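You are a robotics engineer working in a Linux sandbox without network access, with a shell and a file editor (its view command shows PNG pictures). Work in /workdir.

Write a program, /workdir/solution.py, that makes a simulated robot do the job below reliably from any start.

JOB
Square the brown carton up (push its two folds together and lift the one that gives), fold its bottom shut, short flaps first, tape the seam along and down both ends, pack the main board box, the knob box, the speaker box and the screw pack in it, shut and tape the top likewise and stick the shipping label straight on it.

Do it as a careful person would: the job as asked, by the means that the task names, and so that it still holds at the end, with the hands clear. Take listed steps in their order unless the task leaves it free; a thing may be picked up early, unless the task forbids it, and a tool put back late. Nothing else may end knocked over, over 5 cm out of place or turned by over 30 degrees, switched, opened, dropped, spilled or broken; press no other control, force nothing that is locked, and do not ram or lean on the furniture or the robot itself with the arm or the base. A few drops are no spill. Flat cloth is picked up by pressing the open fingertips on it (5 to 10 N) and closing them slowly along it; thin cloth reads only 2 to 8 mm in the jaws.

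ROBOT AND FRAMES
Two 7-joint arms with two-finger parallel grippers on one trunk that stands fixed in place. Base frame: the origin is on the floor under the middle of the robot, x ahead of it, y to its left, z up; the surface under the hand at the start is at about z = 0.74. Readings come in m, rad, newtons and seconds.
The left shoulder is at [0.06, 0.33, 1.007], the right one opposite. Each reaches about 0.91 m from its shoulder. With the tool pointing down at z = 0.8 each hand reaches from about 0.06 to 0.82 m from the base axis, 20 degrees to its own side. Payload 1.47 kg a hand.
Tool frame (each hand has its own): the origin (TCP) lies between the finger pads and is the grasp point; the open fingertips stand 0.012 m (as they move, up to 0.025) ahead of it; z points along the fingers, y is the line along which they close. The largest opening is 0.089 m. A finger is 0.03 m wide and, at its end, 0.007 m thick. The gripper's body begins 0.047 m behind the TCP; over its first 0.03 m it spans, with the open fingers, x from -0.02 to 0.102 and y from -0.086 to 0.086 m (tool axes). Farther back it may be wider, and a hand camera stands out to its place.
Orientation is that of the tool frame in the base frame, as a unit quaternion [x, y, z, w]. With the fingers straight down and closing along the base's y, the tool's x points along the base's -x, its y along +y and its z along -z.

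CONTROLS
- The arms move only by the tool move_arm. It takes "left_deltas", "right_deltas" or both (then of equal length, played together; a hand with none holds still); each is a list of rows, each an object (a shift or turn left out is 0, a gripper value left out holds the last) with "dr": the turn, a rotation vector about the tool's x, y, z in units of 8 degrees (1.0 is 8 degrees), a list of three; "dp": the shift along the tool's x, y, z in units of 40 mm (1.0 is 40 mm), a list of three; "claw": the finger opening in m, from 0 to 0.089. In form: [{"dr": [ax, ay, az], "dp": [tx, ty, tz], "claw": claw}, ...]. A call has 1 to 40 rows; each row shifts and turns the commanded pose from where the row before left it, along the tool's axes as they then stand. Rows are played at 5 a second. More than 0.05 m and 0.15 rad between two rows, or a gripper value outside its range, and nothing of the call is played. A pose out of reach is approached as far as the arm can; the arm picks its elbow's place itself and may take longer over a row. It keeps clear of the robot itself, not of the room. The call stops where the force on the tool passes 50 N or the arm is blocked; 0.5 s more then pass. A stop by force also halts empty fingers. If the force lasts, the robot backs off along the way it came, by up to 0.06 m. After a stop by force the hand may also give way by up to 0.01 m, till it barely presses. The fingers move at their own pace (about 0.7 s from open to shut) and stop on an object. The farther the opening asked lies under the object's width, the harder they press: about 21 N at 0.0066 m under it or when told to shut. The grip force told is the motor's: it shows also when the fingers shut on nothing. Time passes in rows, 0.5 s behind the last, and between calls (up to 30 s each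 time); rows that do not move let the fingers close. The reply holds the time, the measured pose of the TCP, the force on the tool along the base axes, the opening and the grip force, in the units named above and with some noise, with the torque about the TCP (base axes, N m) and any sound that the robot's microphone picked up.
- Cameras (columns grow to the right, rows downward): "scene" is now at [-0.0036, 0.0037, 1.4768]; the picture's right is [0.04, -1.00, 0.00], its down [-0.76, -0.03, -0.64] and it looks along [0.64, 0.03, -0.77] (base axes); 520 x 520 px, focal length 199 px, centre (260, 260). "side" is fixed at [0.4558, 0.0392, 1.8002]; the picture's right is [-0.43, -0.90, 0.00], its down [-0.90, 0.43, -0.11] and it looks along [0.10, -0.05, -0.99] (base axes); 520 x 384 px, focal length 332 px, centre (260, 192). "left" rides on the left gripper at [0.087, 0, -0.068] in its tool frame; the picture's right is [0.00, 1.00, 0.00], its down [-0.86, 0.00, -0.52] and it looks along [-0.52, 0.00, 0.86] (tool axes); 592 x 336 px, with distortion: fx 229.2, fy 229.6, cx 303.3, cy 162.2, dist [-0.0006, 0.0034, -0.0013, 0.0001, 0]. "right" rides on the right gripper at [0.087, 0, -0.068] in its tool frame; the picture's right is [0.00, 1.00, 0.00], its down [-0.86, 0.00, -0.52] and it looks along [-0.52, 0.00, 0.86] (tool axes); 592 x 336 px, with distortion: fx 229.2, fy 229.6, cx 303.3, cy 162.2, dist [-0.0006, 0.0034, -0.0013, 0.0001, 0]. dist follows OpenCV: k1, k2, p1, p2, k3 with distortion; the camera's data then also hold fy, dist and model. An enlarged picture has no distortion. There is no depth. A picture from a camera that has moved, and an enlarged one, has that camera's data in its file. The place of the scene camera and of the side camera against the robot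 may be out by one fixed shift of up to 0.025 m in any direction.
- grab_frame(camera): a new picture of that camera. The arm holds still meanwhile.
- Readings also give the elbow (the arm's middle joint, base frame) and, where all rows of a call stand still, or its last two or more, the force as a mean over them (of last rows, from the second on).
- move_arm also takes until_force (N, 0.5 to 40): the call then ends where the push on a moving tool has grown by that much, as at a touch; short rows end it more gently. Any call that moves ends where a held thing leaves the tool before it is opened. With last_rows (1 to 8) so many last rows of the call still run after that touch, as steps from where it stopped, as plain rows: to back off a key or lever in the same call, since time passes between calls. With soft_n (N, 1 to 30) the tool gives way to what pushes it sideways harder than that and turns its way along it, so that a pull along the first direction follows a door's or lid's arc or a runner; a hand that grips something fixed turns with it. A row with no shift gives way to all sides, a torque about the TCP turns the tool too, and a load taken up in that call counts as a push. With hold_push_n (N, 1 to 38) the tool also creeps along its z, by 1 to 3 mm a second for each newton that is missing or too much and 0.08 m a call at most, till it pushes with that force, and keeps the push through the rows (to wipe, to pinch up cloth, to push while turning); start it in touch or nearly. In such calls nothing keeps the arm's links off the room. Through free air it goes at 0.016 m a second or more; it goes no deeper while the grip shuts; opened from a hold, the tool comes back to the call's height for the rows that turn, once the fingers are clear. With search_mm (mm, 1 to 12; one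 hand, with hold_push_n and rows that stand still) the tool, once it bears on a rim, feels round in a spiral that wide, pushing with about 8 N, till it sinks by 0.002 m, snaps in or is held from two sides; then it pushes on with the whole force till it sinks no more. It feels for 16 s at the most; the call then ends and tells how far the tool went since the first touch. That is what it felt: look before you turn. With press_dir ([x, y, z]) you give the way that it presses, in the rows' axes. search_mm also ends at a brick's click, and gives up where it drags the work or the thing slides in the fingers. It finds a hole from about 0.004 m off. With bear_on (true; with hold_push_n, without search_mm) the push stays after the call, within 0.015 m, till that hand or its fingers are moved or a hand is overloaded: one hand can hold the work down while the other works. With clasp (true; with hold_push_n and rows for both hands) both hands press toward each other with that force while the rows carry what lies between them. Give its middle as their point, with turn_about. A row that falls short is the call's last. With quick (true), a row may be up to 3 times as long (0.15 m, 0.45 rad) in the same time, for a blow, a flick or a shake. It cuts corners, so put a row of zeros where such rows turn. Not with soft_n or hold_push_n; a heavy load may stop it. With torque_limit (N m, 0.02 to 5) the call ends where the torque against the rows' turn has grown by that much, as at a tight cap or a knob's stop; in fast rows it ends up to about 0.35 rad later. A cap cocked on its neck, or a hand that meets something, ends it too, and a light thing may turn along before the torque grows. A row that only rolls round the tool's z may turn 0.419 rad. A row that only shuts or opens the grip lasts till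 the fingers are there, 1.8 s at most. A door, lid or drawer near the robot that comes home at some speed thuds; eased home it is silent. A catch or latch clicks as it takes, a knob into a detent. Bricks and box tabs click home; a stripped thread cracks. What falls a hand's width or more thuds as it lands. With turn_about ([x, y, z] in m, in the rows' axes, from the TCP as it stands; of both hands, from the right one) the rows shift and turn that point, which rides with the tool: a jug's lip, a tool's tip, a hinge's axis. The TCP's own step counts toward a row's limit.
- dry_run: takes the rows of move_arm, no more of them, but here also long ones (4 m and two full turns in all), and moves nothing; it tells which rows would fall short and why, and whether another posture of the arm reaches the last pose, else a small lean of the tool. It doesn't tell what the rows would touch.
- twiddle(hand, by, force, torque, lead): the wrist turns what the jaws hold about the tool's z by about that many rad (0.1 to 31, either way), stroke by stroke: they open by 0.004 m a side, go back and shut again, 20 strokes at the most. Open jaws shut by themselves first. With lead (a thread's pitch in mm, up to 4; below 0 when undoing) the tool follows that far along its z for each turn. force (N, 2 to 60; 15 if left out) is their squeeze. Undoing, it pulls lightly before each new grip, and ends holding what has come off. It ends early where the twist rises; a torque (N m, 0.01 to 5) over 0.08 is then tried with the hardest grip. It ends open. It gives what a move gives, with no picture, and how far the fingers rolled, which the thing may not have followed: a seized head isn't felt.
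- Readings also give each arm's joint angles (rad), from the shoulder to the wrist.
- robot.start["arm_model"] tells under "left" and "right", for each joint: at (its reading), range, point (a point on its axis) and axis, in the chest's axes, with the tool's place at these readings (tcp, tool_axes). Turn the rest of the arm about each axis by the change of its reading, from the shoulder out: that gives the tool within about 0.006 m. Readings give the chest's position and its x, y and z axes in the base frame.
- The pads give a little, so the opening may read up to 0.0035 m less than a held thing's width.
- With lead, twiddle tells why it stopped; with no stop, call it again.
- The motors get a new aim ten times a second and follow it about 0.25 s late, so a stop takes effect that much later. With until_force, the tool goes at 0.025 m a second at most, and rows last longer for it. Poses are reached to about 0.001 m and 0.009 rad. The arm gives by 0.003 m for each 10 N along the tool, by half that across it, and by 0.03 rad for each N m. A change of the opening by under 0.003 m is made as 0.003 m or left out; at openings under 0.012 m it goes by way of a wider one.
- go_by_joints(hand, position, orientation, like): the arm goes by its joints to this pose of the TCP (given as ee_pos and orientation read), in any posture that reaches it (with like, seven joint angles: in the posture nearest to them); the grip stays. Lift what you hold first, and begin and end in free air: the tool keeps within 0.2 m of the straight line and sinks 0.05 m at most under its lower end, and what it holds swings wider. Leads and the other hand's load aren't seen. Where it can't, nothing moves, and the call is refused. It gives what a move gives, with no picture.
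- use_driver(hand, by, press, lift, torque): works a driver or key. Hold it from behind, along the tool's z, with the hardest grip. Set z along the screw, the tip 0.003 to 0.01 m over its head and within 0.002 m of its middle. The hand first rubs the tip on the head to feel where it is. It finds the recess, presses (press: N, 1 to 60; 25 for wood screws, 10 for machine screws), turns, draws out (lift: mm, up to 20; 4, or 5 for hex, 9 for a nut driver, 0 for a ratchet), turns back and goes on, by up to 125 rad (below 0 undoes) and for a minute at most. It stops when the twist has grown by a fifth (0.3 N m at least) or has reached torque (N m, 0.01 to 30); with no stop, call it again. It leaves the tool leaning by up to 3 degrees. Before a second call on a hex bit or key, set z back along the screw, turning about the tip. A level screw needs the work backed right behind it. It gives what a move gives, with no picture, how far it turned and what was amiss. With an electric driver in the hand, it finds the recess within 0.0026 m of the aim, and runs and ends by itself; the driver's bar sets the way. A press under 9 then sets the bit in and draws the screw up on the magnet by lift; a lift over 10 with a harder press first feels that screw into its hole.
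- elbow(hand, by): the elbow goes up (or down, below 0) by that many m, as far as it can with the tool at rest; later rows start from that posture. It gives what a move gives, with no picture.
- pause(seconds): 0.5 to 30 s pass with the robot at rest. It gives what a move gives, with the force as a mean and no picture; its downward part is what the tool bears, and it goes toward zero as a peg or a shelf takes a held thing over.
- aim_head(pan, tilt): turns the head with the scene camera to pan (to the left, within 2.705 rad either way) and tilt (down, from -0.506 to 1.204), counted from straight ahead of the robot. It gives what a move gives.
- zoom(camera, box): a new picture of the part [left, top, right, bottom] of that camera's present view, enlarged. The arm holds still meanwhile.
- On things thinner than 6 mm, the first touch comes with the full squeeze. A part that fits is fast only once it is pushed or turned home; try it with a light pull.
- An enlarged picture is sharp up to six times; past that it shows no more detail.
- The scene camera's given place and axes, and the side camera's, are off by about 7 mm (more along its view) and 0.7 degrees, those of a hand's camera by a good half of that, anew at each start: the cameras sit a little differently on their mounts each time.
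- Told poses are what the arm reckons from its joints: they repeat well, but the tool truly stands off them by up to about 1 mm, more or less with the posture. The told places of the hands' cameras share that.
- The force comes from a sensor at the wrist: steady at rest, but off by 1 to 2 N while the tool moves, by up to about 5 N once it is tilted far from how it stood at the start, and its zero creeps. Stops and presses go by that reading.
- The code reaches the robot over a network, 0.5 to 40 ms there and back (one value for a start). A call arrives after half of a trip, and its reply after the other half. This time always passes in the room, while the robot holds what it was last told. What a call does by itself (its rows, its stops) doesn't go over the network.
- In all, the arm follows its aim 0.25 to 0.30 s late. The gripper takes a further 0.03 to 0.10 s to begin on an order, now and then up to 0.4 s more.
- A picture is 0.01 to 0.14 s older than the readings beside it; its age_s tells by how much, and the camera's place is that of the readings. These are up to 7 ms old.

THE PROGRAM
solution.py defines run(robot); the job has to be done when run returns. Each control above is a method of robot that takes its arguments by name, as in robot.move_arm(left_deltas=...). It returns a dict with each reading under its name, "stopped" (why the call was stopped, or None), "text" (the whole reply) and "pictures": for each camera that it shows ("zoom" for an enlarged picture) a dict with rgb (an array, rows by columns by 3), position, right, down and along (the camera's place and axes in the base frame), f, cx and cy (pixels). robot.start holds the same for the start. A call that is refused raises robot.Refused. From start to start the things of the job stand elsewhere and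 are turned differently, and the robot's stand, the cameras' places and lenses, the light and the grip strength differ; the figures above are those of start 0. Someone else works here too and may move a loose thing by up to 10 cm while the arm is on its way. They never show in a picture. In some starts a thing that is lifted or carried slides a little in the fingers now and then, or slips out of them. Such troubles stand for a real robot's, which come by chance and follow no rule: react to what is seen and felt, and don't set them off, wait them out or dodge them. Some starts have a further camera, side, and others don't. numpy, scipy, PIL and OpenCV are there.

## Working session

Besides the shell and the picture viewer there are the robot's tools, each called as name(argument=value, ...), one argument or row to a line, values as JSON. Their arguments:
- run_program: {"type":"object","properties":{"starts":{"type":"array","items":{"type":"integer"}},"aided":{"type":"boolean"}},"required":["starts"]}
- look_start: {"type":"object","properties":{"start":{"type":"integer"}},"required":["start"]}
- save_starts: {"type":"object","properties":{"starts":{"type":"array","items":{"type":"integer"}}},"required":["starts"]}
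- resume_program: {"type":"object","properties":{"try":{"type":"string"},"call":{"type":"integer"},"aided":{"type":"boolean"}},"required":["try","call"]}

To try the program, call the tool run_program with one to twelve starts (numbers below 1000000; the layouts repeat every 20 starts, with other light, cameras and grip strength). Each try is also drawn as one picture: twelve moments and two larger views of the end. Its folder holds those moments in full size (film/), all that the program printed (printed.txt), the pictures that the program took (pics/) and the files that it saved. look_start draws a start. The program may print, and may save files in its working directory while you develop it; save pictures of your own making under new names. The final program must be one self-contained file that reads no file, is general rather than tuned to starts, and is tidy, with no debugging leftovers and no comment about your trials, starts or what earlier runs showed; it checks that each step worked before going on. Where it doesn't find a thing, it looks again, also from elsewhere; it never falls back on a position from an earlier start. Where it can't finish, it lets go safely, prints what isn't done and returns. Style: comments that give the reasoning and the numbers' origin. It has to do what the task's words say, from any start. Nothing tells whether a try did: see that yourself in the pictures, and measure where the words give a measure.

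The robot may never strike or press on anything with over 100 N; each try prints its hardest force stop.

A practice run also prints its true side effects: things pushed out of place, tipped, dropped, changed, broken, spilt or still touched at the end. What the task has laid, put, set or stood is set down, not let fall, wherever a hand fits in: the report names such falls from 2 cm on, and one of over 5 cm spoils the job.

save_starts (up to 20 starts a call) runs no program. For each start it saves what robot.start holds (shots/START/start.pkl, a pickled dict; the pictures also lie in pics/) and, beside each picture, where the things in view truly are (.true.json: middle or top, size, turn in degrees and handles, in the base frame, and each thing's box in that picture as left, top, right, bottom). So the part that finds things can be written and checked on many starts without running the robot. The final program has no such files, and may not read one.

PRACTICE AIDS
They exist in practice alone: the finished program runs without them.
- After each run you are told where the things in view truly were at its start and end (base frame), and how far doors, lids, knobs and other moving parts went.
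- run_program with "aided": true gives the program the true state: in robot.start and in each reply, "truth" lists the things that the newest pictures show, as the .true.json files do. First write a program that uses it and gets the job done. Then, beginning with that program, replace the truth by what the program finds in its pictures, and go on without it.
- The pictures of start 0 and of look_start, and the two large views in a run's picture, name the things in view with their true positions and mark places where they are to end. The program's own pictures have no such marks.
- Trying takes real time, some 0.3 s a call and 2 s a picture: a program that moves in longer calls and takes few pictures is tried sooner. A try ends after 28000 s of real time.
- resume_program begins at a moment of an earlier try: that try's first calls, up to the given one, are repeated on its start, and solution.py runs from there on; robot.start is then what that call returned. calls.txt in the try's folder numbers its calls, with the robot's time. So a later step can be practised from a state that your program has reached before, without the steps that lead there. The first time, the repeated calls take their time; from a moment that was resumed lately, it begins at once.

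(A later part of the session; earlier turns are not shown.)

```bash
cd /workdir/src; sed -n 1,480p p5.py
```

```text
# ---------------------------------------------------------------- hand poses at the carton

class Rim(NamedTuple):
    """A frame on the carton: m runs along the long walls, and h across them, to the right of m."""
    c: np.ndarray
    m: np.ndarray
    h: np.ndarray

    def at(self, m=0.0, h=0.0, z=0.0):
        return self.c + self.m * m + self.h * h + Z * z


def rim_of(spot, height):
    return Rim(vec(spot.x, spot.y, TABLE + height), heading(spot.yaw), heading(spot.yaw - 90))


def squeezing(rim, hand, angle, furthest=0):
    """Closed fingers on the flat carton's fold, when the end wall at the raised fold has come up by angle.

    The carton jams at its dead centre unless the fingers bear on the walls that do not turn: the left hand, which is the
    stop, on the lower one, and the right hand, leaning inward, on the upper one. Up to 32 degrees they squeeze with
    about 13 N. Then the right hand slips under its end wall and goes round that wall's hinge, and the left hand leans out
    of the way of the other end wall. Both draw the carton to the right, over the place that it has left."""
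    def by_angle(*values):
        return np.interp(angle, (32, 50, 88, 120), values)

    (c, s), slide = cs(angle), 0.073 * (1 - cs(max(angle, furthest))[0])
    if hand == 'left':
        m, z, lean = by_angle(0.107, 0.116, 0.116, 0.116), by_angle(0.0028, 0.006, 0.0105, 0.014), by_angle(12, 22, 38, 52)
    else:
        radius, lean = by_angle(0.171, 0.16, 0.16, 0.16), by_angle(-5, 35, 50, 50)
        m, z = -0.115 - radius * c, by_angle(-0.003, 0.002, 0.002, 0.002) + radius * s
    return placing((0, SIDE[hand] * 0.007, TIP), rim.at(m - slide, z=z), leaning(SIDE[hand] * rim.m, lean, rim.h))


def beside_fold(rim, hand):
    """Where a hand comes down before it squeezes, some 5 mm clear of the fold."""
    return squeezing(rim, hand, 2).shifted(rim.m * (0.016 if hand == 'left' else -0.019))


def folding(hinge, out, angle, lean, radius=0.068):
    """Closed fingers on the outside of a flap that is folded in by angle."""
    c, s = cs(angle)
    along, normal, R = Z * c - out * s, out * c + Z * s, leaning(out, lean, out)
    nearest = (box(0.015, 0.007, (0,)) @ R.T @ normal).min()
    return placing((0, 0, TIP), hinge + along * radius + normal * (0.002 - nearest), R)


def side_pinch(rim, angle):
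    """The long flap at +h, folded in by angle and held by its side edge, which leaves the space over the carton free."""
    c, s = cs(angle)
    along = Z * c - rim.h * s
    return Pose(rim.at(0.113, 0.091, -0.0015) + along * 0.068, frame(-rim.m * cs(65)[1] - along * cs(65)[0], -along))


def top_pinch(rim):
    """The upright long flap at -h, held from above."""
    return Pose(rim.at(h=-0.091, z=0.08), frame(-Z, -rim.m))


# The gun is held just behind its roll, where its weight twists the grip least.
GUN_GRASP, HANDLE = Pose(vec(-0.04, 0, 0.038), frame(-Z, X)), 0.021


def gun_grasp(shape):
    """The grasp for the gun as it lies, and its width there. Plate up, it is held behind the plate; on edge, by its roll."""
    if shape is GUN or shape is FLIPPED:
        return GUN_GRASP if shape is GUN else Pose(vec(-0.058, 0, 0.035), frame(-Z, X)), HANDLE
    nose, roll, _ = shape.rest.R[2]    # the hand comes from above, as far as the handle and the nose allow
    up = unit(vec(0.6 * min(nose, 0), np.sign(roll), 0))
    return shape.rest.then(Pose(ROLL + 0.032 * up, frame(-up, X))), 0.055


def handle_pinches(shape):
    """Ways to hold the handle that will do for dragging, the straightest first."""
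    for roll, tilt in sorted(block((0, 20, -20, 35, -35), (0, 25, -25, 45), (0,))[:, :2].tolist(), key=np.linalg.norm):
        for R in (rot(X, roll) @ leaning(-X, tilt, camera * X) for camera in (1, -1)):
            for x in (-0.065, -0.095, -0.125):
                pose = placing((0, 0, 0.01), shape.rest.carries((x, 0, 0.029)), R)
                yield pose.raised(max(0.003 - pose.carries(hand_outline(0.042))[:, 2].min(), 0))


def taping(rim, m, z, lean):
    """The gun with its roller's axis at m and z, and its handle leant from upright toward +m."""
    c, s = cs(lean)
    return placing(ROLLER, rim.at(m, z=z), np.column_stack([-Z * c - rim.m * s, Z * s - rim.m * c, -rim.h]))


def label_pinch(point, ahead, pitch, swivel):
    """Fingertips at point, one over and one under a label that runs on along ahead. The hand may swivel in its plane."""
    c, s = cs(pitch)
    return placing((0, 0, TIP), point, frame(ahead * c - Z * s, np.cross(ahead, Z)) @ rot(Y, swivel))


def peeling(spot, swivel):
    """Pinches 16 mm of the label's overhang, less if swivelled, and draws it off the feeder forward and up.
    The label is stiff. Fingers that came steeper or lower would bend it over the feeder's lip, and be pried open."""
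    way = [label_pinch(spot.pose.carries((x - 0.057, 0, z + 0.075)), heading(spot.yaw), pitch, swivel) for x, z, pitch in (
        (-0.02, 0.007, 15), (0.016 - 0.008 * abs(cs(swivel)[1]), 0.005, 15), (-0.06, 0.028, 15), (-0.08, 0.05, 20), (-0.06, 0.15, 25))]
    return [way[0].backed(0.03).raised(0.08), *way]


BESIDE = 0.036        # the leaflet shows the label on top, to one side of the seam
PAPER_THIN = 0.0003    # what jaws that hold the label read; empty ones read 0


def laying(rim, swivel):
    """The label droops, so it is lowered on an arc about the place for its far edge. Then the fingers draw out."""
    arc = [label_pinch(rim.at(-0.057 + 0.097 * cs(angle)[0], BESIDE, 0.0035 + 0.097 * cs(angle)[1]), -rim.m, pitch, swivel)
           for angle, pitch in ((36, 20), (28, 20), (20, 26), (13, 33), (8, 40))]
    return [arc[0].raised(0.04), *arc,
            arc[-1].shifted(rim.m * 0.036 + Z * 0.01), arc[-1].shifted(rim.m * 0.05 + rim.h * 0.15 + Z * 0.1)]


def rubbing(rim, m, h=BESIDE, z=0.028):
    return placing((0, 0, TIP), rim.at(m, h, z), leaning(unit(-rim.h - rim.m), 25, -rim.h))


def grasps(shape, tilts):
    """Ways to hold an item across its width, as the tool's poses in its frame. The fingers end 4 mm over the table."""
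    alongs = (0, -0.012, 0.012) if shape.size[0] > 0.06 else (0,)
    for tilt in tilts:
        for turn in np.arange(0, 360, max(shape.period, 30)):
            for along in alongs:
                point = heading(turn) * along + Z * (0.015 + 0.012 * abs(cs(tilt)[1]))
                yield placing((0, 0, 0.012), point, leaning(heading(turn), tilt, heading(turn)))


SPARE = 0.012    # the jaws open so much wider than a thing; the hands' cameras place it to 3 mm

# The hand fits only into the middle of the carton, its camera along the seam. So each item goes in there, at this
# m and h, and the long ones are then pushed aside to the last h. That puts all four side by side on the floor.
SLOTS = {'main board box': (-0.051, -0.008, -0.058), 'knob box': (0.051, -0.008, -0.063),
         'speaker box': (-0.036, 0.011, None), 'screw pack': (0.036, 0.011, None)}
INSIDE, OVER = vec(LONG, WIDE) - 0.004, 0.197    # lifted by OVER from the floor, an item passes over the flaps


# ---------------------------------------------------------------- the job

class Job:
    """Every step looks first and checks last, and can be begun again after let_go."""

    def __init__(self, robot):
        self.bot = Bot(robot)
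        self.scene = Scene(self.bot)
        self.height = UPENDED    # of the rim that is uppermost
        self.across = self.along = None       # the carton's two work spots
        self.gun_home = self.gun_rest = None  # where the gun was found, and where it waits meanwhile
        self.rolled, self.packed, self.labelled = set(), set(), False
        self.bumps = Counter()    # how often the fingers have met something beside a thing
        self.swivel = 0    # of the hand that holds the label

    def steps(self):
        closing = [('fold the short flaps of the %s in', self.fold_short_flaps),
                   ('fold one long flap of the %s in', self.fold_far_flap),
                   ('turn the seam of the %s toward the robot', lambda: self.swing(self.along)),
                   ('fold the other long flap of the %s in', self.fold_last_flap),
                   ('tape the %s', self.tape)]
        return [('find the things', self.look_round),
                ('make room', self.make_room),
                ('square the carton up', self.square_up),
                ('stand it on its head', self.tip_up),
                *[(what % 'bottom', step) for what, step in closing],
                ('put the tape gun down', lambda: self.put_gun(self.gun_rest)),
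                ('turn the carton over', self.turn_over),
                *[('pack the ' + name, lambda name=name: self.pack(name)) for name in SLOTS],
                *[(what % 'top', step) for what, step in closing],
                ('put the tape gun back', lambda: self.put_gun(self.gun_home)),
                ('peel the label off', self.peel_label),
                ('lay the label on', self.lay_label),
                ('rub the label down', self.rub_label)]

    def look_round(self):
        """The work spots lie where both arms work well, far enough from the table's edge to carry the carton, and
        far enough from the label feeder for the left hand to come down between them. For taping, the seam is turned
        so that the right shoulder comes between the gun's handle and the right wrist."""
        self.scene.survey()
        self.gun_home = self.gun_rest = self.scene.spots['gun']
        edge = next(x for x in np.arange(0.1, 0.6, 0.005) if self.scene.margin((x, -0.15)) > 0)
        feeder = self.scene.spots['label'].pose.carries(LABEL.corners)
        x = max(0.5, edge + 0.11)
        self.across = Spot(max(0.47, edge + 0.075), -0.135, 90)
        y = max(min([-0.165, *feeder[feeder[:, 0] < x + 0.12, 1] - 0.275]), -0.2)
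        self.along = Spot(x, y, np.interp(y, (-0.2, -0.165), (181, 184)))

    # ------------------------------------------------------------ taking and setting down

    def is_easy(self, hand, *paths):
        return all(self.bot.plan(hand, path)[1].min() < 2 for path in paths)

    def room(self, name, at, width):
        """How near the hand comes to other things when it goes down on this one."""
        return gap(hand_outline(width + SPARE), [at.backed(0.13), at], self.bot.obstacles(name)) - 0.005 * self.bumps[name]

    def take(self, hand, name, grasp, width, way=()):
        """Grips a thing on the table and lifts it, after a last look with the hand's camera."""
        bot, scene = self.bot, self.scene
        shape, spot = scene.shapes[name], scene.spots[name]
        bot.reach(hand, spot.pose.then(grasp).backed(0.13), spot.pose.then(grasp), *way)
        bot.grip(hand, 0.089)
        bot.move(**{hand: spot.pose.then(grasp).backed(0.05)}, step=0.025)
        expect(scene.look(name, shape, spot, 0.02, hand, 10), 'the %s is not where it was' % name)
        if shape.period < 30:
            scene.note(name, shape, scene.spots[name]._replace(yaw=spot.yaw))
        expect(scene.spots[name].matches(spot, 0.012, 10), 'the %s has been moved' % name)
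        self.lift(hand, name, grasp, width, width + SPARE)

    def lift(self, hand, name, grasp, width, opening):
        bot, scene = self.bot, self.scene
        at = scene.spots[name].pose.then(grasp)
        bot.sync(hand)
        bot.move(**{hand: at.backed(0.045)}, claw=opening, rest=3)
        bot.touch(hand, at, 6)
        if np.linalg.norm(bot.pose(hand).p - at.p) > 0.004:
            self.bumps[name] += 1
            raise Stuck('the fingers met something at the ' + name)
        expect(abs(bot.grip(hand, 0) - width) < 0.005, 'the fingers missed the ' + name)
        bot.held[hand] = Hold(name, grasp, width, scene.shapes[name].corners)
        del bot.solids[name]
        swerve = max([0 * X] + [0.02 * heading(a) for a in range(0, 360, 45)],    # from under the label's overhang
                     key=lambda by: min(gap(bot.outline(hand), [at.raised(0.04).shifted(by)], bot.solids['label']), 0.008))
        bot.move(**{hand: [at.raised(0.01), at.raised(0.035).shifted(swerve), at.raised(0.1).shifted(swerve)]}, step=0.015)

    def set_down(self, hand, spot, floor=0.0, over=0.1, slowly=0.025, stack=0.03):
        """Lowers what the hand holds till it stands, no higher than stack over the floor, lets go and backs off."""
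        bot, scene = self.bot, self.scene
        name, grasp, width, *_ = bot.held[hand]
        at = spot.pose.raised(floor).then(grasp)
        bot.reach(hand, at.raised(over), at)
        bot.move(**{hand: at.raised(slowly)}, step=0.02, rest=1)
        bot.touch(hand, at.raised(-0.012), 8)    # enough to right a thing that has turned in the jaws
        if bot.pose(hand).p[2] - at.p[2] > stack:
            bot.move(**{hand: at.raised(over)}, step=0.02)
            raise Stuck('the %s came down on something' % name)
        del bot.held[hand]
        scene.note(name, scene.shapes[name], spot)
        bot.grip(hand, width + 0.01)
        bot.sync(hand)
        bot.leave(**{hand: Z * 0.032 if floor else -over * at.R[:, 2]})

    def gun_lies(self, spot):
        self.scene.locate('gun')
        return self.scene.shapes['gun'] is GUN and self.scene.spots['gun'].matches(spot, 0.025, 15)

    def put_gun(self, spot):
        if 'gun' in self.scene.fallen:    # it may have knocked the carton along
            self.scene.locate('carton', turn=45)
        if 'right' in self.bot.held or not self.gun_lies(spot):
            self.move_gun(spot)

    def move_gun(self, goal):
        """Lays the gun down at goal, plate down, however it lies now."""
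        bot, scene = self.bot, self.scene
        for _ in range(4):
            if 'right' in bot.held:
                break
            shape, spot = scene.shapes['gun'], scene.spots['gun']
            grasp, width = gun_grasp(shape)
            if self.gun_lack(spot) > 0.012:
                self.drag_gun()
            elif width > HANDLE:
                self.lay_gun_flat(goal)
            else:
                self.take('right', 'gun', grasp, width, [goal.pose.then(grasp).raised(0.1)])
        expect('right' in bot.held, 'the gun cannot be taken')
        scene.gun_has_slid()
        self.set_down('right', goal)
        if scene.shapes['gun'] is FLIPPED:
            self.turn_gun_over()
            self.set_down('right', goal)
        bot.park('right')
        expect(self.gun_lies(goal), 'the gun does not lie where it should')

    def gun_lack(self, spot):
        """How much room and reach the right hand would lack to take the gun from this spot with ease."""
        grasp, width = gun_grasp(self.scene.shapes['gun'])
        at = spot.pose.then(grasp)
        return max(0.012 - self.room('gun', at, width), 0) + np.linalg.norm(self.bot.arms['right'].pull(at.backed(0.4).p, 0.685))

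    def refind_gun(self, spot):
        self.scene.note('gun', self.scene.shapes['gun'], spot)
        self.scene.fallen.add('gun')
        self.bot.park('right')
        self.scene.locate('gun')

    def lay_gun_flat(self, near):
        """Lifts a gun that stands on edge, and lets it go well past its balance, so that it sinks onto its plate."""
        bot, scene = self.bot, self.scene
        rest, (grasp, width) = scene.shapes['gun'].rest, gun_grasp(scene.shapes['gun'])
        R = rot(X, math.copysign(42, rest.R[2, 1]))
        tilted = Pose(-Z * (GUN.corners @ R.T)[:, 2].min(), R)
        start, laid, others = scene.spots['gun'], tilted.then(rest.inverse()).then(grasp), bot.obstacles('gun')
        outline = np.vstack([hand_outline(width + 0.01), laid.inverse().then(tilted).carries(GUN.corners)])
        for spot in (Spot(near.x - dx, near.y - dy, start.yaw + turn) for turn in (0, 45, -45, 90, -90, 135, -135)
                     for dx in (0, 0.06) for dy in (0, 0.06)):
            at, to = start.pose.then(grasp), spot.pose.then(laid)
            way = [at.backed(0.13), at, at.raised(0.1), to.raised(0.1), to, to.backed(0.1)]
            if (min(map(scene.margin, spot.pose.carries(GUN.corners))) > -0.03 and gap(GUN.corners, [spot.pose], others) > 0.03
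                    and gap(outline, way[2:5], others) > min(gap(outline, way[2:3], others) - 0.003, 0.02)
                    and self.is_easy('right', way)):
                break
        else:
            raise Stuck('there is no room to lay the gun down')
        bot.reach('right', *way)
        self.lift('right', 'gun', grasp, width, 0.089)
        bot.held['right'], scene.shapes['gun'] = Hold('gun', laid, width, tilted.carries(GUN.corners)), GUN
        scene.fallen.add('gun')
        self.set_down('right', spot)
        self.refind_gun(spot)

    def drag_gun(self):
        """Pinches the handle from wherever the hand fits, and slides the gun to a better place."""
        bot, scene = self.bot, self.scene
        shape, spot, others = scene.shapes['gun'], scene.spots['gun'], bot.obstacles('gun')
        corners, hand = shape.corners, hand_outline(0.042)
        least = min(gap(corners, [spot.pose], others) - 0.002, 0.01)
        ends = [Spot(*(spot.pose.p + heading(a) * far)[:2], spot.yaw + turn)
                for far in (0.04, 0.08, 0.12, 0.18) for turn in (0, 30, -30) for a in range(0, 360, 30)]
        ends = [end for end in ends if scene.margin(end) > 0.08 and gap(corners, [spot.pose, end.pose], others) > least]
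        pinches = [pinch for pinch in handle_pinches(shape) if gap(hand, [spot.pose.then(pinch)], bot.solids['gun'][1:]) > 0]
        for end in sorted(ends, key=self.gun_lack)[:10]:
            for at, to in ((spot.pose.then(pinch), end.pose.then(pinch)) for pinch in pinches):
                way = [at.backed(0.1), at, to, to.backed(0.1)]
                if gap(hand, way, others) > 0.005 and self.is_easy('right', way):
                    print('drag', np.round(spot, 3), np.round(end, 3), self.gun_lack(end), spot.pose.inverse().then(at))
                    bot.reach('right', *way)
                    bot.move(right=at.backed(0.05), claw=0.042, rest=3)
                    bot.touch('right', at, 6)
                    bot.grip('right', 0)
                    bot.move(right=to, step=0.01, turn=0.06)
                    bot.grip('right', 0.042)
                    bot.sync('right')
                    bot.move(right=way[-1], step=0.02)
                    return self.refind_gun(end)
        raise Stuck('the gun cannot be got at')

    def turn_gun_over(self):
        """The right hand holds the gun up, nose down. The left one takes the handle's end and rolls it half a turn,
        and the right one takes it back. This is done to the left of the carton, where the left arm reaches so high."""
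        bot, scene = self.bot, self.scene
        grasp, left = gun_grasp(FLIPPED)[0], heading(75)
        hanging = [placing((-0.04, 0, 0.029), vec(self.across.x, 0.17, 1.11), frame(rot(Z, -turn) @ left, -Z))
                   for turn in (0, 90, 180)]
        ends = [gun.then(Pose(vec(-0.135, 0, 0.029), frame(X, Z))) for gun in hanging]
        before, after = hanging[0].then(FLIP.inverse()).then(grasp), hanging[-1].then(GUN_GRASP)
        beside = after.shifted(Z * 0.17 - Y * 0.5)
        way = [Pose(vec(0.45, -0.52, 1.05), frame(-Z, heading(-30))),
               beside.shifted(-0.1 * Y).then(Pose(0 * X, rot(Y, -45))), beside, after.raised(0.17)]
        self.take('right', 'gun', grasp, HANDLE, way + [before])
        bot.move(right=way + [before])
        scene.gun_has_slid()
        bot.move(right=hanging[0].then(FLIP.inverse()).then(bot.held['right'].grasp), step=0.01)
        bot.reach('left', ends[0].shifted(left * 0.08), *ends)
        bot.grip('left', 0.06)
        bot.move(left=ends[0], step=0.01, rest=2)
        expect(abs(bot.grip('left', 0) - HANDLE) < 0.005, 'the left hand missed the gun')
        hold = bot.held.pop('right')
        bot.held['left'] = hold._replace(grasp=FLIP.then(hanging[0].inverse()).then(ends[0]))
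        bot.grip('right', 0.06)
        bot.move(right=after.backed(0.09), step=0.02)
        bot.move(left=ends[1:])
        bot.move(right=after, step=0.01, rest=2)
        expect(abs(bot.grip('right', 0) - HANDLE) < 0.005, 'the right hand missed the gun')
        del bot.held['left']
        bot.held['right'], scene.shapes['gun'] = Hold('gun', GUN_GRASP, HANDLE, GUN.corners), GUN
        bot.grip('left', 0.06)
        bot.leave(left=left * 0.1)
        bot.park('left')
        bot.move(right=way[::-1])
        scene.gun_has_slid()

    def let_go(self, keep=()):
        """Puts back what the hands hold, and takes them out of the way."""
        bot, scene = self.bot, self.scene
        bot.sync(*HANDS)
        for hand in HANDS * 2:
            try:
                if hand not in bot.held and rows_between(bot.pose(hand), PARK[hand], 0.01, 0.05) > 1:
                    bot.grip(hand, min(bot.opening(hand) + 0.008, 0.089))
                    bot.give_way(hand, -0.03 * bot.pose(hand).R[:, 2])
                bot.give_way(hand, Z * np.clip(TABLE + 0.3 - bot.pose(hand).p[2], 0, 0.22))
                if hand in bot.held and bot.held[hand].name not in keep:
                    scene.fallen.add(bot.held[hand].name)
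                    self.set_down(hand, scene.spots[bot.held[hand].name], slowly=0.09, stack=0.09)
                bot.park(hand)
            except (Stuck, bot.robot.Refused) as trouble:
                print('The %s hand could not get clear: %s' % (hand, trouble))
                bot.sync(hand)
        while bot.lost:
            name, pose = bot.lost.popitem()
            if name in FALLEN:
                scene.note(name, scene.shapes[name], spot_of(pose))
                scene.fallen.add(name)

    # ------------------------------------------------------------ making room

    def squeeze_room(self, hand, u, solids):
        """How near a hand comes to the solids when it squares the carton, working u off the fold's middle."""
        rim = rim_of(self.scene.spots['carton'], 0)
        rim = rim._replace(c=rim.at(h=u))
        first = beside_fold(rim, hand)
        return gap(hand_outline(0), [first.raised(0.1), first] + [squeezing(rim, hand, a) for a in range(10, 121, 10)], solids)

    def squeeze_place(self):
        solids = self.bot.obstacles('carton')
        return max((0, -0.015, 0.015, -0.03, 0.03),
                   key=lambda u: min([0.012] + [self.squeeze_room(hand, u, solids) for hand in HANDS]))

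    def hinders(self, shape, spot):
        """Whether a thing at this spot would be in the way of squaring the carton or of the work on it."""
        zone = Solid(Spot(self.along.x + 0.04, self.along.y, 0), (0.46, 0.36, 0.1))
        if zone.distance(spot.pose.carries(shape.corners)).min() < 0:
            return True
        flat = self.scene.shapes['carton'] is FLAT
        return flat and min(self.squeeze_room(hand, self.squeeze_place(), shape.solids(spot)) for hand in HANDS) < 0.006

    def make_room(self):
        scene = self.scene
        scene.locate('carton', turn=45)
        for name in ITEMS:
            scene.locate(name)
            if self.hinders(scene.shapes[name], scene.spots[name]):
                self.move_aside(name)
        scene.locate('gun')
        if self.hinders(scene.shapes['gun'], scene.spots['gun']):
            aside = [self.gun_home._replace(y=self.gun_home.y - dy) for dy in np.arange(0.03, 0.16, 0.01)]
            self.gun_rest = next((s for s in aside if not self.hinders(GUN, s._replace(y=s.y + 0.01))), aside[-1])
            self.move_gun(self.gun_rest)

    def move_aside(self, name):
        """Moves an item to a free spot. If it is hemmed in, a neighbour goes first; as a last resort a finger brushes it."""
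        def apart(other):
            return gap(ITEMS[other].corners, [self.scene.spots[other].pose], self.bot.solids[name])

        if not self.shift(name, 0.003):
            near = [other for other in ITEMS if other != name and other in self.bot.solids and apart(other) < 0.06]
            freed = any(self.shift(other, 0.003) for other in sorted(near, key=apart))
            expect(freed and self.shift(name, 0.003) or self.shift(name, -0.004), 'the %s cannot be taken' % name)

    def shift(self, name, least):
        """Sets an item on a free spot that the left hand reaches with ease, if the fingers have the least room at it."""
        shape, spot = self.scene.shapes[name], self.scene.spots[name]
        width = shape.size[1]
        others, corners = self.bot.obstacles(name), np.vstack(shape.parts)
        places = sorted(block(np.arange(0.3, 0.7, 0.02), np.arange(0.08, 0.42, 0.02), (0,)),
                        key=lambda p: math.dist(p[:2], (0.5, 0.2)))
        free = [s for p in places for s in (Spot(*p[:2], yaw) for yaw in (0, 90, 180, 270))
                if self.scene.margin(s) > shape.size[0] / 2 + 0.015 and gap(corners, [s.pose], others) > 0.03]
        free = [s for s in free[:60] if not self.hinders(shape, s)]
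        rooms = [(self.room(name, spot.pose.then(g), width), g) for g in grasps(shape, (0, 15, -15, 28, -28, 40, -40))]
        for room, grasp in sorted(rooms, key=lambda pair: -min(pair[0], 0.007)):
            at = spot.pose.then(grasp)
            for hand in HANDS if room > least else ():
                if self.is_easy(hand, [at.backed(0.13), at]):
                    for target in free[:12]:
                        to = target.pose.then(grasp)
                        if self.room(name, to, width) > 0.01 and self.is_easy(hand, [to.raised(0.1), to]):
                            self.take(hand, name, grasp, width)
                            self.set_down(hand, target)
                            self.bot.park(hand)
                            return True
        return False

    # ------------------------------------------------------------ moving the carton

    def approach(self, **paths):
        """Brings the hands to the starts of their paths, and makes sure that the carton has not been moved meanwhile."""
        spot = self.scene.spots['carton']
        for hand, path in paths.items():
            self.bot.reach(hand, *path)
        if not self.scene.stands('carton'):
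            self.bot.park(*paths)
            self.scene.locate('carton', turn=45)
            expect(self.scene.spots['carton'].matches(spot, 0.004, 2), 'the carton has been moved')
            for hand, path in paths.items():
                self.bot.reach(hand, *path)

    def see_carton(self, shut=False, hands=HANDS):
        self.scene.locate('carton', standing(self.height, shut), hands=hands, turn=45)
```

```bash
cd /workdir/src; sed -n 481,970p p5.py | head -c 29500
```

```text
        return rim_of(self.scene.spots['carton'], self.height)

    def square_up(self):
        if self.scene.shapes['carton'] is FLAT:
            self.make_room()
            self.push_folds()
        expect(abs(self.lean_of_tube()) < 8, 'the carton does not stay square')

    def lean_of_tube(self, around=None):
        tube = self.scene.locate('carton', TUBE, around, 0.05, (), 20)
        return math.degrees(math.asin(tube.R[:, 2] @ tube.R[:, 0]))

    def push_folds(self):
        """Pushes the folds together and lifts the one that gives.

        Card springs back by half at first and less the longer it is held, so the walls are held at 135 degrees
        till they stay square."""
        bot, spot, sunk = self.bot, self.scene.spots['carton'], {}
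        middle = rim_of(spot, 0)
        rim = middle._replace(c=middle.at(h=self.squeeze_place()))

        def way(*angles):
            return {h: [squeezing(rim, h, angle).raised(sunk.get(h, 0)) for angle in angles] for h in HANDS}

        beside = {hand: beside_fold(rim, hand) for hand in HANDS}
        self.approach(**{h: [beside[h].raised(0.1), beside[h]] + path for h, path in way(32, 50, 88, 120).items()})
        bot.move(**{h: beside[h].raised(0.04) for h in HANDS}, claw=0, rest=3)
        for hand in HANDS:    # the folds are only 7 mm thick, so the table's height is felt
            bot.touch(hand, beside[hand].raised(-0.01), 4)
            sunk[hand] = bot.pose(hand).p[2] - beside[hand].p[2] + (0.0004 if hand == 'left' else 0.002)
            print('sunk', hand, sunk[hand])
            expect(sunk[hand] < 0.0035, 'a finger did not get down beside the fold')
        bot.move(**{h: beside[h].raised(sunk[h]) for h in HANDS}, rest=3)
        zero = self.squeeze(rim.m)
        bot.move(**way(2), step=0.002, rest=3)
        bite = self.squeeze(rim.m) - zero
        bot.move(**way(5, 8, 12, 16, 20, 26, 32), step=0.003, rest=3)
        print('bite', bite, self.squeeze(rim.m) - zero)
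        if not 6 < self.squeeze(rim.m) - zero < bite + 4:    # a carton that tilts in one piece presses back harder
            bot.move(**way(26, 20, 12, 2), step=0.005)
            bot.move(**beside, step=0.005)
            raise Stuck('the fold does not give')
        bot.move(**way(38, 44, *range(50, 121, 10)), step=0.006, turn=0.06)
        arc, hold = [squeezing(rim, 'right', angle, 120) for angle in range(120, 49, -10)], 10
        for _ in range(4):
            bot.call('pause', seconds=hold)
            bot.move(right=arc, step=0.008)
            bot.call('pause', seconds=2)
            lean = self.lean_of_tube(Spot(*middle.at(-0.13)[:2], spot.yaw))
            print('lean', lean)
            if lean > -2:
                break
            hold = min(-0.8 * lean, 15)
            bot.move(right=arc[::-1], step=0.008)
        bot.leave(left=rim.m * 0.02 + Z * 0.04, right=Z * 0.04)
        bot.leave(left=rim.m * 0.02 + Z * 0.18, right=Z * 0.08)

    def squeeze(self, across):
        """The force between the hands; across points from the right one to the left."""
        return (self.bot.force('left') - self.bot.force('right')) @ across / 2

    def carry(self, hold, across, goal, height):
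        """Clasps the carton between the half-open fingers of both hands, and stands it at goal with its rim at height.

        hold(hand, share, lift, out) is a hand's pose at a share of the way, out from the wall along across."""
        bot, shares = self.bot, np.linspace(0, 1, 19)

        def both(*how):
            return {hand: hold(hand, *how) for hand in HANDS}

        self.approach(**{h: [hold(h, 0, 0.12, 0.045), hold(h, 0, 0, 0.02)] + [hold(h, t, 0.04, 0) for t in shares[::2]]
                         + [hold(h, 1, 0, 0), hold(h, 1, 0.1, 0.04)] for h in HANDS})
        bot.move(**both(0, 0.11, 0.04), claw=0.06, rest=2)
        bot.move(**both(0, 0, 0.015), step=0.02, rest=3)
        zero = self.squeeze(across)
        for out in np.arange(0.003, -0.0111, -0.002):
            bot.move(**both(0, 0, out), step=0.003, rest=3)
            if self.squeeze(across) - zero > 7.5:
                break
        print('squeeze', out, self.squeeze(across) - zero)
        expect(self.squeeze(across) - zero > 5, 'the hands do not meet the carton')
        bot.move(**both(0, 0.04, out), step=0.008)
        way = {h: [hold(h, t, 0.04, out) for t in shares] for h in HANDS}
        try:
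            bot.move(**{h: way[h] + [hold(h, 1, 0.01, out)] for h in HANDS}, step=0.012, turn=0.09)
        except Stuck:    # back the way it came, rather than let it fall
            last = np.argmin([rows_between(pose, bot.pose('left'), 0.001, 0.01) for pose in way['left']])
            bot.move(**{h: way[h][last::-1] + [hold(h, 0, 0, out)] for h in HANDS}, step=0.012, turn=0.09)
            raise
        self.height = height
        self.scene.note('carton', standing(height), goal)
        bot.move(**both(1, -0.001, out), step=0.003, rest=2)
        bot.move(**both(1, 0, 0.03), step=0.005)
        bot.sync(*HANDS)
        bot.move(**both(1, 0.1, 0.04))

    def tip_up(self):
        """Tips the lying carton onto its top flaps, which brings the bottom flaps up."""
        def hold(hand, share, lift, out):
            m, (c, s) = heading(start.yaw + (self.across.yaw - start.yaw) * share), cs(90 * share)
            centre = middle + (self.across.pose.p - middle) * share
            centre[2] = TABLE + lift + WIDE * c + (END - 0.001) * s
            R = rot(m, 90 * share - 30) @ leaning(SIDE[hand] * m, 45, SIDE[hand] * m)
            return placing((-0.015, 0, fingertip(0.06)), centre + SIDE[hand] * m * (LONG + out), R)

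        if self.scene.shapes['carton'] is TUBE:
            middle, start = self.scene.locate('carton', turn=45).carries((0, 0, WIDE)), self.scene.spots['carton']
            self.carry(hold, heading(start.yaw), self.across, UPENDED)
        self.see_carton()

    def turn_over(self):
        """Rolls the carton half a turn between the hands. They lean from 30 degrees up to 30 down on the way,
        so that they come from above at both ends, and bear on whichever edge of the fingertips leads."""
        def hold(hand, share, lift, out):
            (c, s), outward, lean = cs(180 * share), SIDE[hand] * rim.h, 30 - 60 * share
            height = lift + LONG * s + (0.112 * c if c > 0 else -0.0795 * c)
            roll, edge = rot(rim.h, -180 * share), math.copysign(0.015, lean)
            point = vec(spot.x, spot.y, TABLE + height) + roll @ (outward * (WIDE + out) + Z * edge)
            return placing((-edge, 0, fingertip(0.06)), point, roll @ frame(-outward * cs(lean)[0] - Z * cs(lean)[1], -Z))

        if self.height == UPENDED:
            rim, spot = self.see_carton(shut=True), self.scene.spots['carton']
            self.carry(hold, rim.h, spot, UPRIGHT)
        rim = self.see_carton()
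        expect(self.taped(rim, (LONG,), (-0.085, -0.075)), "the tape's end is not at the carton's foot")

    def bring_back(self):
        """Carries the folded carton back to its work spot if it has been moved."""
        def hold(hand, share, lift, out):
            rim = rim_of(spot.toward(self.along, share), self.height - WALL / 2 + lift)
            return placing((0.015, 0, fingertip(0.06)), rim.at(h=SIDE[hand] * (WIDE + out)), leaning(SIDE[hand] * rim.h, 60, Z))

        rim, spot = self.see_carton(), self.scene.spots['carton']
        if not spot.matches(self.along, 0.016, 4):
            self.carry(hold, rim.h, self.along, self.height)
            self.bot.park(*HANDS)
            rim = self.see_carton()
        return rim

    def swing(self, goal):
        """Takes the carton by the top of a long flap and turns it to the goal."""
        bot = self.bot
        self.see_carton()
        spot = self.scene.spots['carton']
        if spot.matches(goal, 0.012, 4):
            return
        way = [top_pinch(rim_of(spot.toward(goal, t), self.height)) for t in np.linspace(0, 1, 8)]
        bot.park('left')
        self.approach(right=[way[0].raised(0.07)] + way + [way[-1].raised(0.07)])
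        bot.grip('right', 0.06)
        bot.move(right=way[0], step=0.015)
        bot.grip('right', 0)
        bot.move(right=[pose.raised(0.002) for pose in way] + way[-1:], step=0.01, turn=0.06, rest=2)
        bot.grip('right', 0.04)
        bot.sync('right')
        bot.leave(right=Z * 0.07)
        self.scene.note('carton', standing(self.height), goal)
        self.see_carton()
        expect(self.scene.spots['carton'].matches(goal, 0.012, 4), 'the carton did not follow the hand')

    # ------------------------------------------------------------ closing

    def fold_short_flaps(self):
        """Folds both at once, so that their pushes cancel. Held well past level, they stay low."""
        bot = self.bot
        self.swing(self.across)
        rim = rim_of(self.scene.spots['carton'], self.height)

        def way(*angles):
            return {h: [folding(rim.at(SIDE[h] * 0.115), SIDE[h] * rim.m, a, 40 - min(a, 90) / 4) for a in angles] for h in HANDS}

        self.approach(**{h: [path[0].raised(0.07)] + path for h, path in way(-20, 30, 80, 118).items()})
        bot.move(**{h: [path[0].raised(0.06), path[0]] for h, path in way(-20).items()}, step=0.015, claw=0, rest=3)
        zero = {h: bot.force(h) for h in HANDS}
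        bot.move(**way(*range(-10, 111, 10), 118), step=0.01, rest=3)
        pushes = [np.linalg.norm(bot.force(h) - zero[h]) for h in HANDS]
        print('pushes', pushes)
        bot.call('pause', seconds=10)
        bot.move(**way(100, 80, 60, 40), step=0.01)
        bot.leave(left=Z * 0.08, right=Z * 0.08)
        expect(min(pushes) > 2, 'a short flap was not felt')

    def fold_far_flap(self):
        """The short flaps stand up a little and would catch the long one, so the right hand holds both down."""
        bot = self.bot
        self.swing(self.across)
        rim = rim_of(self.scene.spots['carton'], self.height)
        pin = placing((-0.015, 0, 0.014), rim.at(h=-0.005, z=-0.003), leaning(-rim.h, 15, rim.h))
        pinch, ready = side_pinch(rim, 0), side_pinch(rim, 0).shifted(rim.m * 0.05)
        bot.park('right')
        self.approach(left=[ready.raised(0.1), ready] + [side_pinch(rim, a) for a in (0, 40, 75)],
                      right=[pin.raised(0.13), pin])
        bot.grip('right', 0.085)
        bot.move(left=[ready, pinch], step=0.015, claw=0.04)
        bot.grip('left', 0)
        bot.move(right=pin.raised(0.045), step=0.02, rest=3)
        zero = bot.force('right')
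        bot.move(right=pin, step=0.008, rest=3)
        print('pin', bot.force('right') - zero)
        expect(1.2 < (bot.force('right') - zero)[2] < 25, 'the short flaps are not where they should be')
        bot.move(left=[side_pinch(rim, a) for a in range(5, 46, 5)], step=0.006)
        bot.leave(right=Z * 0.13 - rim.h * 0.03)
        bot.move(left=[side_pinch(rim, a) for a in range(50, 76, 5)], step=0.006)
        bot.call('pause', seconds=6)
        bot.move(left=[side_pinch(rim, a) for a in range(70, 44, -5)], step=0.006)
        bot.grip('left', 0.03)
        bot.leave(left=rim.m * 0.06)
        bot.leave(left=Z * 0.08)

    def fold_last_flap(self):
        """The left hand pins its flap, and with it the carton, while the right hand folds the other."""
        bot = self.bot
        self.swing(self.along)
        rim = rim_of(self.scene.spots['carton'], self.height)

        def way(hand, *angles):
            return [folding(rim.at(h=SIDE[hand] * 0.091), SIDE[hand] * rim.h, a, 25, 0.069 - 0.003 * SIDE[hand]) for a in angles]

        first = {'left': way('left', 25)[0], 'right': way('right', -15)[0]}
        self.approach(**{h: [first[h].raised(0.07), first[h]] + way(h, 60, 94) for h in HANDS})
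        bot.move(**{h: [first[h].raised(0.06), first[h]] for h in HANDS}, step=0.015, claw=0)
        bot.move(left=way('left', *range(34, 95, 10)), step=0.006)
        bot.press('left', 14)
        print('left', bot.pose('left').p[2] - way('left', 90)[0].p[2])
        expect(bot.pose('left').p[2] - way('left', 90)[0].p[2] < 0.008, 'a long flap does not go down')
        bot.move(right=way('right', *range(-6, 95, 10)), step=0.008, rest=3)
        print('right', bot.pose('right').p[2] - way('right', 90)[0].p[2], bot.force('right'))
        bot.call('pause', seconds=6)
        bot.sync('left')
        bot.move(**{h: way(h, 80, 65, 50, 35) for h in HANDS}, step=0.01)
        bot.leave(left=Z * 0.06, right=Z * 0.06)

    def tape(self):
        self.bot.park('right')
        self.put_gun(self.gun_rest)    # it may have fallen or been moved
        if self.height not in self.rolled:
            self.pin_and_roll()
        rim = self.see_carton(shut=True)
        self.rolled.remove(self.height)    # a strip that fails the check gets another one over it
        expect(self.taped(rim, np.linspace(-0.11, 0.11, 12), (0.002,)), 'the tape does not cover the seam')
        expect(self.taped(rim, (LONG,), (-0.012, -0.022, -0.032)), 'the tape does not run down the near end')

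    def pin_and_roll(self):
        """The left hand holds both long flaps down at the near end, and the right one comes from the far end."""
        bot, rim = self.bot, self.bring_back()
        seam = placing((0.015, 0, fingertip(0.07)), rim.at(0.09, z=0.005), leaning(rim.m, 12, rim.m))
        self.approach(left=[seam.raised(0.1), seam, self.side_pin(rim).raised(0.02)])
        bot.grip('left', 0.07)
        bot.move(left=seam, step=0.01)
        bot.press('left', 14)
        print('seam', bot.pose('left').p[2] - seam.p[2])
        expect(bot.pose('left').p[2] - seam.p[2] < 0.005, 'the flaps do not lie flat')
        rim = self.see_carton(shut=True, hands=())
        self.take('right', 'gun', GUN_GRASP, HANDLE)
        try:
            self.run_gun(rim)
        except Stuck:    # the gun comes off while the carton is still held
            bot.sync('right')
            bot.give_way('right', Z * 0.1)
            raise
        bot.sync('left')
        bot.leave(left=Z * 0.1)
        bot.park('left')

    def taped(self, rim, ms, zs):
        """Whether the head sees tape on both sides of the seam's line there. It is redder than the card, even in glare."""
        points = np.array([[rim.at(m, h, z) for h in (-0.05, -0.008, 0.008, 0.05)] for m in ms for z in zs])
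        view = self.scene.view('scene', rim.at() + box(0.15, 0.15, 0.1))
        red = sample(view.colours, view.project(points))[..., 0]
        print('taped', (red[:, 1:3].min(1) - np.median(red[:, ::3])).round(2))
        return (red[:, 1:3] - np.median(red[:, ::3]) > 0.25 * (ORANGE - BROWN)[0]).all()

    @staticmethod
    def side_pin(rim):
        """Closed fingers on the left flap, clear of the gun's way."""
        R = leaning(rim.h, 35, rim.m)
        return placing((0, -0.007 * np.sign(R[2, 1]), TIP), rim.at(0.03, 0.068, 0.002), R)

    def run_gun(self, rim):
        """Rolls up the far end, along the seam and down the near end. Tape sticks where the roller bears with 3 N.

        At the far end the gun leans as little as the leaflet behind it allows, since its side plate would meet the rim.
        It stays near upright while the left hand is ahead of it. For the near end it leans 57 degrees: with less the
        side plate meets the rim again, with more the handle comes near the robot."""
        bot, corners = self.bot, self.bot.held['right'].corners

        def tool(m, z, lean):
            return taping(rim, m, z, lean).then(GUN_GRASP)

        low, far = next((w for w in ((-0.062, 9), (-0.05, 13))
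                         if gap(corners, [taping(rim, -0.142, *w)], bot.solids['leaflet']) > 0.01), (-0.04, 16))
        # The gun is stood up low over the free part of the table, and comes in from the side.
        aside = [tool(-0.1, 0.045 - self.height, 57).shifted(-0.27 * rim.h), tool(-0.125, low, far).shifted(-0.2 * rim.h),
                 tool(-0.142, low, far).shifted(-0.14 * rim.h)]
        back = [tool(0.19, 0.03, 8), tool(0, 0.03, 30).shifted(-0.2 * rim.h), aside[0]]
        bot.reach('right', *aside, tool(-0.13, low, far), tool(-0.117, 0.012, far),
                  tool(-0.04, 0.012, 0), tool(0.13, 0.012, 57), tool(0.125, -0.065, 57), tool(0.24, -0.06, 8), *back)
        bot.move(right=aside[1:], rest=5)
        zero = bot.force('right')
        expect(not self.scene.gun_has_slid(), 'the gun has slid in the fingers')
        bot.sync('right')

        def bear(face, want, lean, m, z, tries=3):
            """Rolls on to m and z, and from there in or out till the roller bears on the face with about want."""
            normal = vec(face @ rim.m, face[2])
            # Hand and grip give about 1 mm for each N across the gun, and far less along it.
            give = 0.0003 + 0.0005 * (normal @ vec(-cs(lean)[0], cs(lean)[1])) ** 2
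            for _ in range(tries):
                bot.move(right=tool(m, z, lean), step=0.005, turn=0.05, rest=3)
                force = (bot.force('right') - zero) @ face
                print('   roll', np.round((m, z, lean), 4), round(force, 1))
                m, z = vec(m, z) + normal * np.clip(force - want, -3.5, 3.5) * give
                if 0.7 * want < force < 1.5 * want:
                    break
            expect(2 < force < 20, 'the roller does not bear on the carton as it should')
            expect(bot.opening('right') < HANDLE + 0.004, 'the gun has caught on the carton')
            return m, z

        bot.move(right=tool(-0.142, low, far), step=0.02)
        bot.heard, m = '', -0.133
        for z in np.linspace(low, -0.004, 5):
            m, _ = bear(-rim.m, 5, far, m, z, 8 if z == low else 3)
        # The upright gun is too stiff to be lifted by the corner, so it is led clear over it.
        bot.move(right=[tool(m, 0.017, far), tool(-0.114, 0.017, far)], step=0.005)
        z = 0.011
        for m, lean in ((-0.111, far), (-0.075, far / 2), (-0.04, 0), (0, 14), (0.04, 28), (0.08, 43), (0.108, 55)):
            _, z = bear(Z, 7, lean, m, z - 0.001 * (m >= 0), 7)
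            if lean == 0:    # from here on the tape holds the flaps, and the left hand makes way
                pin = self.side_pin(rim)
                bot.sync('left')
                bot.leave(left=Z * 0.025)
                bot.grip('left', 0)
                bot.move(left=pin.raised(0.015))
                bot.move(left=pin, step=0.005)
                bot.press('left', 18)
        # The leaning gun would spring back onto the top rather than round the corner, so it runs out past it.
        bot.move(right=[tool(m, z, 57) for m, z in ((0.122, z + 0.002), (0.139, z + 0.002), (0.137, -0.008))], step=0.005)
        m = 0.13
        for z in np.linspace(-0.01, -0.064, 5):
            m, _ = bear(rim.m, 5, 57, m, z, 8 if z > -0.02 else 3)
        self.rolled.add(self.height)
        # Drawn away and stood up, the gun brings its blade onto the tape.
        bot.move(right=[tool(m, -0.06, lean) for m, lean in ((0.14, 52), (0.16, 42), (0.2, 22), (0.22, 15), (0.245, 8))],
                 step=0.007, turn=0.06)
        bot.move(right=back)
        expect('snap' in bot.heard, 'the tape was not cut')

    # ------------------------------------------------------------ packing

    def way_in(self, name):
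        """A grasp that suits both the table and the item's slot, the slot, and the hand's way there; or None."""
        shape, spot, carton = self.scene.shapes[name], self.scene.spots[name], self.scene.spots['carton']
        width, place = shape.size[1], rim_of(carton, 0).at(*SLOTS[name][:2])
        rooms = [(self.room(name, spot.pose.then(g), width), g) for g in grasps(shape, (0, 10, -10))]
        for room, grasp in sorted(rooms, key=lambda pair: -min(pair[0], 0.007)):
            at = spot.pose.then(grasp)
            for turn in np.arange(0, 360, max(shape.period, 30)) if room > 0.003 else ():
                slot = Spot(*place[:2], carton.yaw + turn)
                to = slot.pose.raised(FLOOR).then(grasp)
                way = [at.raised(FLOOR + OVER), to.raised(OVER), to]
                spread = abs(carton.pose.inverse().then(to).carries(hand_outline(width + 0.01))).max(0)
                if (spread[:2] < INSIDE - 0.004).all() and self.is_easy('left', [at.backed(0.13), at] + way):
                    return grasp, slot, way

    def pack(self, name):
        bot, scene = self.bot, self.scene
        bot.park(*HANDS)
        self.swing(self.across)
        if name in self.packed or name in scene.fallen and self.contains(name):
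            bot.solids.pop(name, None)
            return
        bot.park(*HANDS)
        scene.locate(name)
        plan = self.way_in(name)
        if not plan:
            self.swing(self.across._replace(y=self.across.y - 0.08))
            bot.park('right')
            self.move_aside(name)
            self.swing(self.across)
            bot.park('right')
            plan = self.way_in(name)
        expect(plan, 'the %s cannot be taken' % name)
        (grasp, slot, way), (_, width, height) = plan, scene.shapes[name].size
        self.take('left', name, grasp, width, way)
        bot.move(left=way[0], step=0.03)
        self.approach(left=way[1:])
        self.set_down('left', slot, FLOOR, OVER, OVER - 0.01, UPRIGHT - FLOOR - height - 0.02)
        self.packed.add(name)
        del bot.solids[name]
        if SLOTS[name][2]:
            self.push_aside(width, *SLOTS[name])
        bot.leave(left=Z * (way[1].p[2] - bot.aim['left'].p[2]))
        self.contains(name)

    def push_aside(self, width, m, h, aside):
        """Slides an item toward the long wall with closed fingers, as far as nothing is in the way.
        The hand leans so that its body stays in the middle, between the flaps."""
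        bot, rim = self.bot, rim_of(self.scene.spots['carton'], FLOOR)
        start, end = (placing((0, 0, TIP), rim.at(np.sign(m) * 0.046, middle + width / 2 + reach, 0.005),
                              leaning(rim.h, lean, -np.sign(m) * rim.m))
                      for middle, reach, lean in ((h, 0.018, -7), (aside, 0.008, 4)))
        bot.grip('left', 0)
        bot.move(left=start.raised(max(bot.aim['left'].p[2] - start.p[2], 0.032)), step=0.01)
        if not bot.touch('left', start, 5):
            bot.touch('left', end, 8)
            bot.move(left=bot.aim['left'].shifted(0.015 * rim.h), step=0.006)

    def contains(self, name):
        """Looks into the carton from above: do the things on its floor cover as much as with this item?"""
        scene, areas = self.scene, [np.prod(ITEMS[n].size[:2]) for n in list(SLOTS)[:list(SLOTS).index(name) + 1]]
        scene.overlook('left', scene.spots['carton'], 0.38)
        steps = [np.arange(-half, half, 0.002) for half in INSIDE]
        points = scene.spots['carton'].pose.carries(block(*steps, (FLOOR + 0.028,))).reshape(len(steps[0]), -1, 3)
        view = scene.view('left', points.reshape(-1, 3))
        colours = cv2.blur(sample(view.colours, view.project(points)), (3, 3))
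        red, green, _ = (colours - np.median(colours, (0, 1))).transpose(2, 0, 1)    # card in the shade is only redder
        covered = cv2.morphologyEx(np.uint8(np.maximum(-red, abs(green)) > 0.2), cv2.MORPH_OPEN, np.ones((5, 5)))
        print('contains', name, covered.sum() * 0.04, sum(areas) * 1e4)
        return covered.sum() * 0.002 ** 2 > sum(areas) - 0.4 * areas[-1]

    # ------------------------------------------------------------ the label

    def peel_label(self):
        def strain(swivel):
            way = peeling(spot, swivel)
            lack = max(0.015 - gap(hand_outline(0.034), way, bot.obstacles('label')), 0)
            return max(bot.plan('left', way + laying(rim, swivel))[1].min(), 1.2) + 200 * lack

        bot, scene = self.bot, self.scene
        if 'left' in bot.held:
            return
        scene.locate('label', turn=30)
        scene.overlook('left', scene.spots['label'])
        expect(scene.look('label', LABEL, scene.spots['label'], 0.03, 'left', 10), 'the label has been moved')
        spot, rim = scene.spots['label'], rim_of(scene.spots['carton'], UPRIGHT)
        self.swivel = min((0, 15, -15), key=strain)
        print('swivel', self.swivel, [round(strain(s), 1) for s in (0, 15, -15)])
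        _, before, pinch, *pull, clear = way = peeling(spot, self.swivel)
        bot.reach('left', *way, *laying(rim, self.swivel))
        bot.move(left=before, step=0.02, claw=0.034, rest=2)
        scene.look('label', LABEL, spot, 0.12, turn=30)
        expect(scene.spots['label'].matches(spot, 0.02, 10), 'the label has been moved')
        bot.move(left=pinch, step=0.006, rest=3)
        bot.grip('left', 0)
        bot.move(left=pull, step=0.006)
        bot.move(left=clear, step=0.02)
        expect(bot.opening('left') > PAPER_THIN / 3, 'the label stayed on the feeder')
        bot.held['left'] = Hold('label', spot.pose.inverse().then(pinch), PAPER_THIN, LABEL.parts[0], clear)

    def lay_label(self):
        """The right hand dabs the label's far end on before the left one lets go."""
        bot = self.bot
        if self.labelled:
            return
        self.peel_label()
        rim = self.see_carton(shut=True)
        _, *arc, out, away = way = laying(rim, self.swivel)
        self.approach(left=way, right=[rubbing(rim, -0.03, -0.12, 0.12), rubbing(rim, -0.025)])
        bot.grip('right', 0)
        bot.move(left=arc[:2], step=0.006)
        del bot.held['left']
        self.labelled = True
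        bot.move(left=arc[2:], step=0.006, rest=2)
        bot.move(right=rubbing(rim, -0.025))
        bot.touch('right', rubbing(rim, -0.025, z=-0.01), 8)
        bot.move(left=arc[-1].raised(0.004), claw=0.008, rest=3)
        bot.move(left=out, step=0.004)
        bot.move(left=away, step=0.03)
        bot.sync('right')
        bot.leave(right=Z * 0.06)

    def rub_label(self):
        bot, scene = self.bot, self.scene
        bot.park('left')
        rim = rim_of(scene.spots['carton'], UPRIGHT)
        bot.reach('right', rubbing(rim, 0, z=0.06), rubbing(rim, 0))
        bot.grip('right', 0)
        for m in (0, 0.025, 0.045, -0.045):
            bot.move(right=rubbing(rim, m))
            expect(bot.touch('right', rubbing(rim, m, z=-0.01), 8), 'the fingers do not meet the carton')
            bot.leave(right=Z * 0.02)
        bot.leave(right=Z * 0.08)
        bot.park('right')
        rim, yaw = self.see_carton(shut=True), scene.spots['carton'].yaw
        meant = Spot(*rim.at(h=BESIDE)[:2], yaw)
        pose, share = scene.view_of(STUCK_LABEL, meant, 0.03).fit(STUCK_LABEL, meant.pose)
        print('label', moved_by(meant.pose.inverse().then(pose)), share)
        expect(share > 0.5 and spot_of(pose).matches(meant, 0.02, 5), 'the label does not lie straight on the carton')
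```

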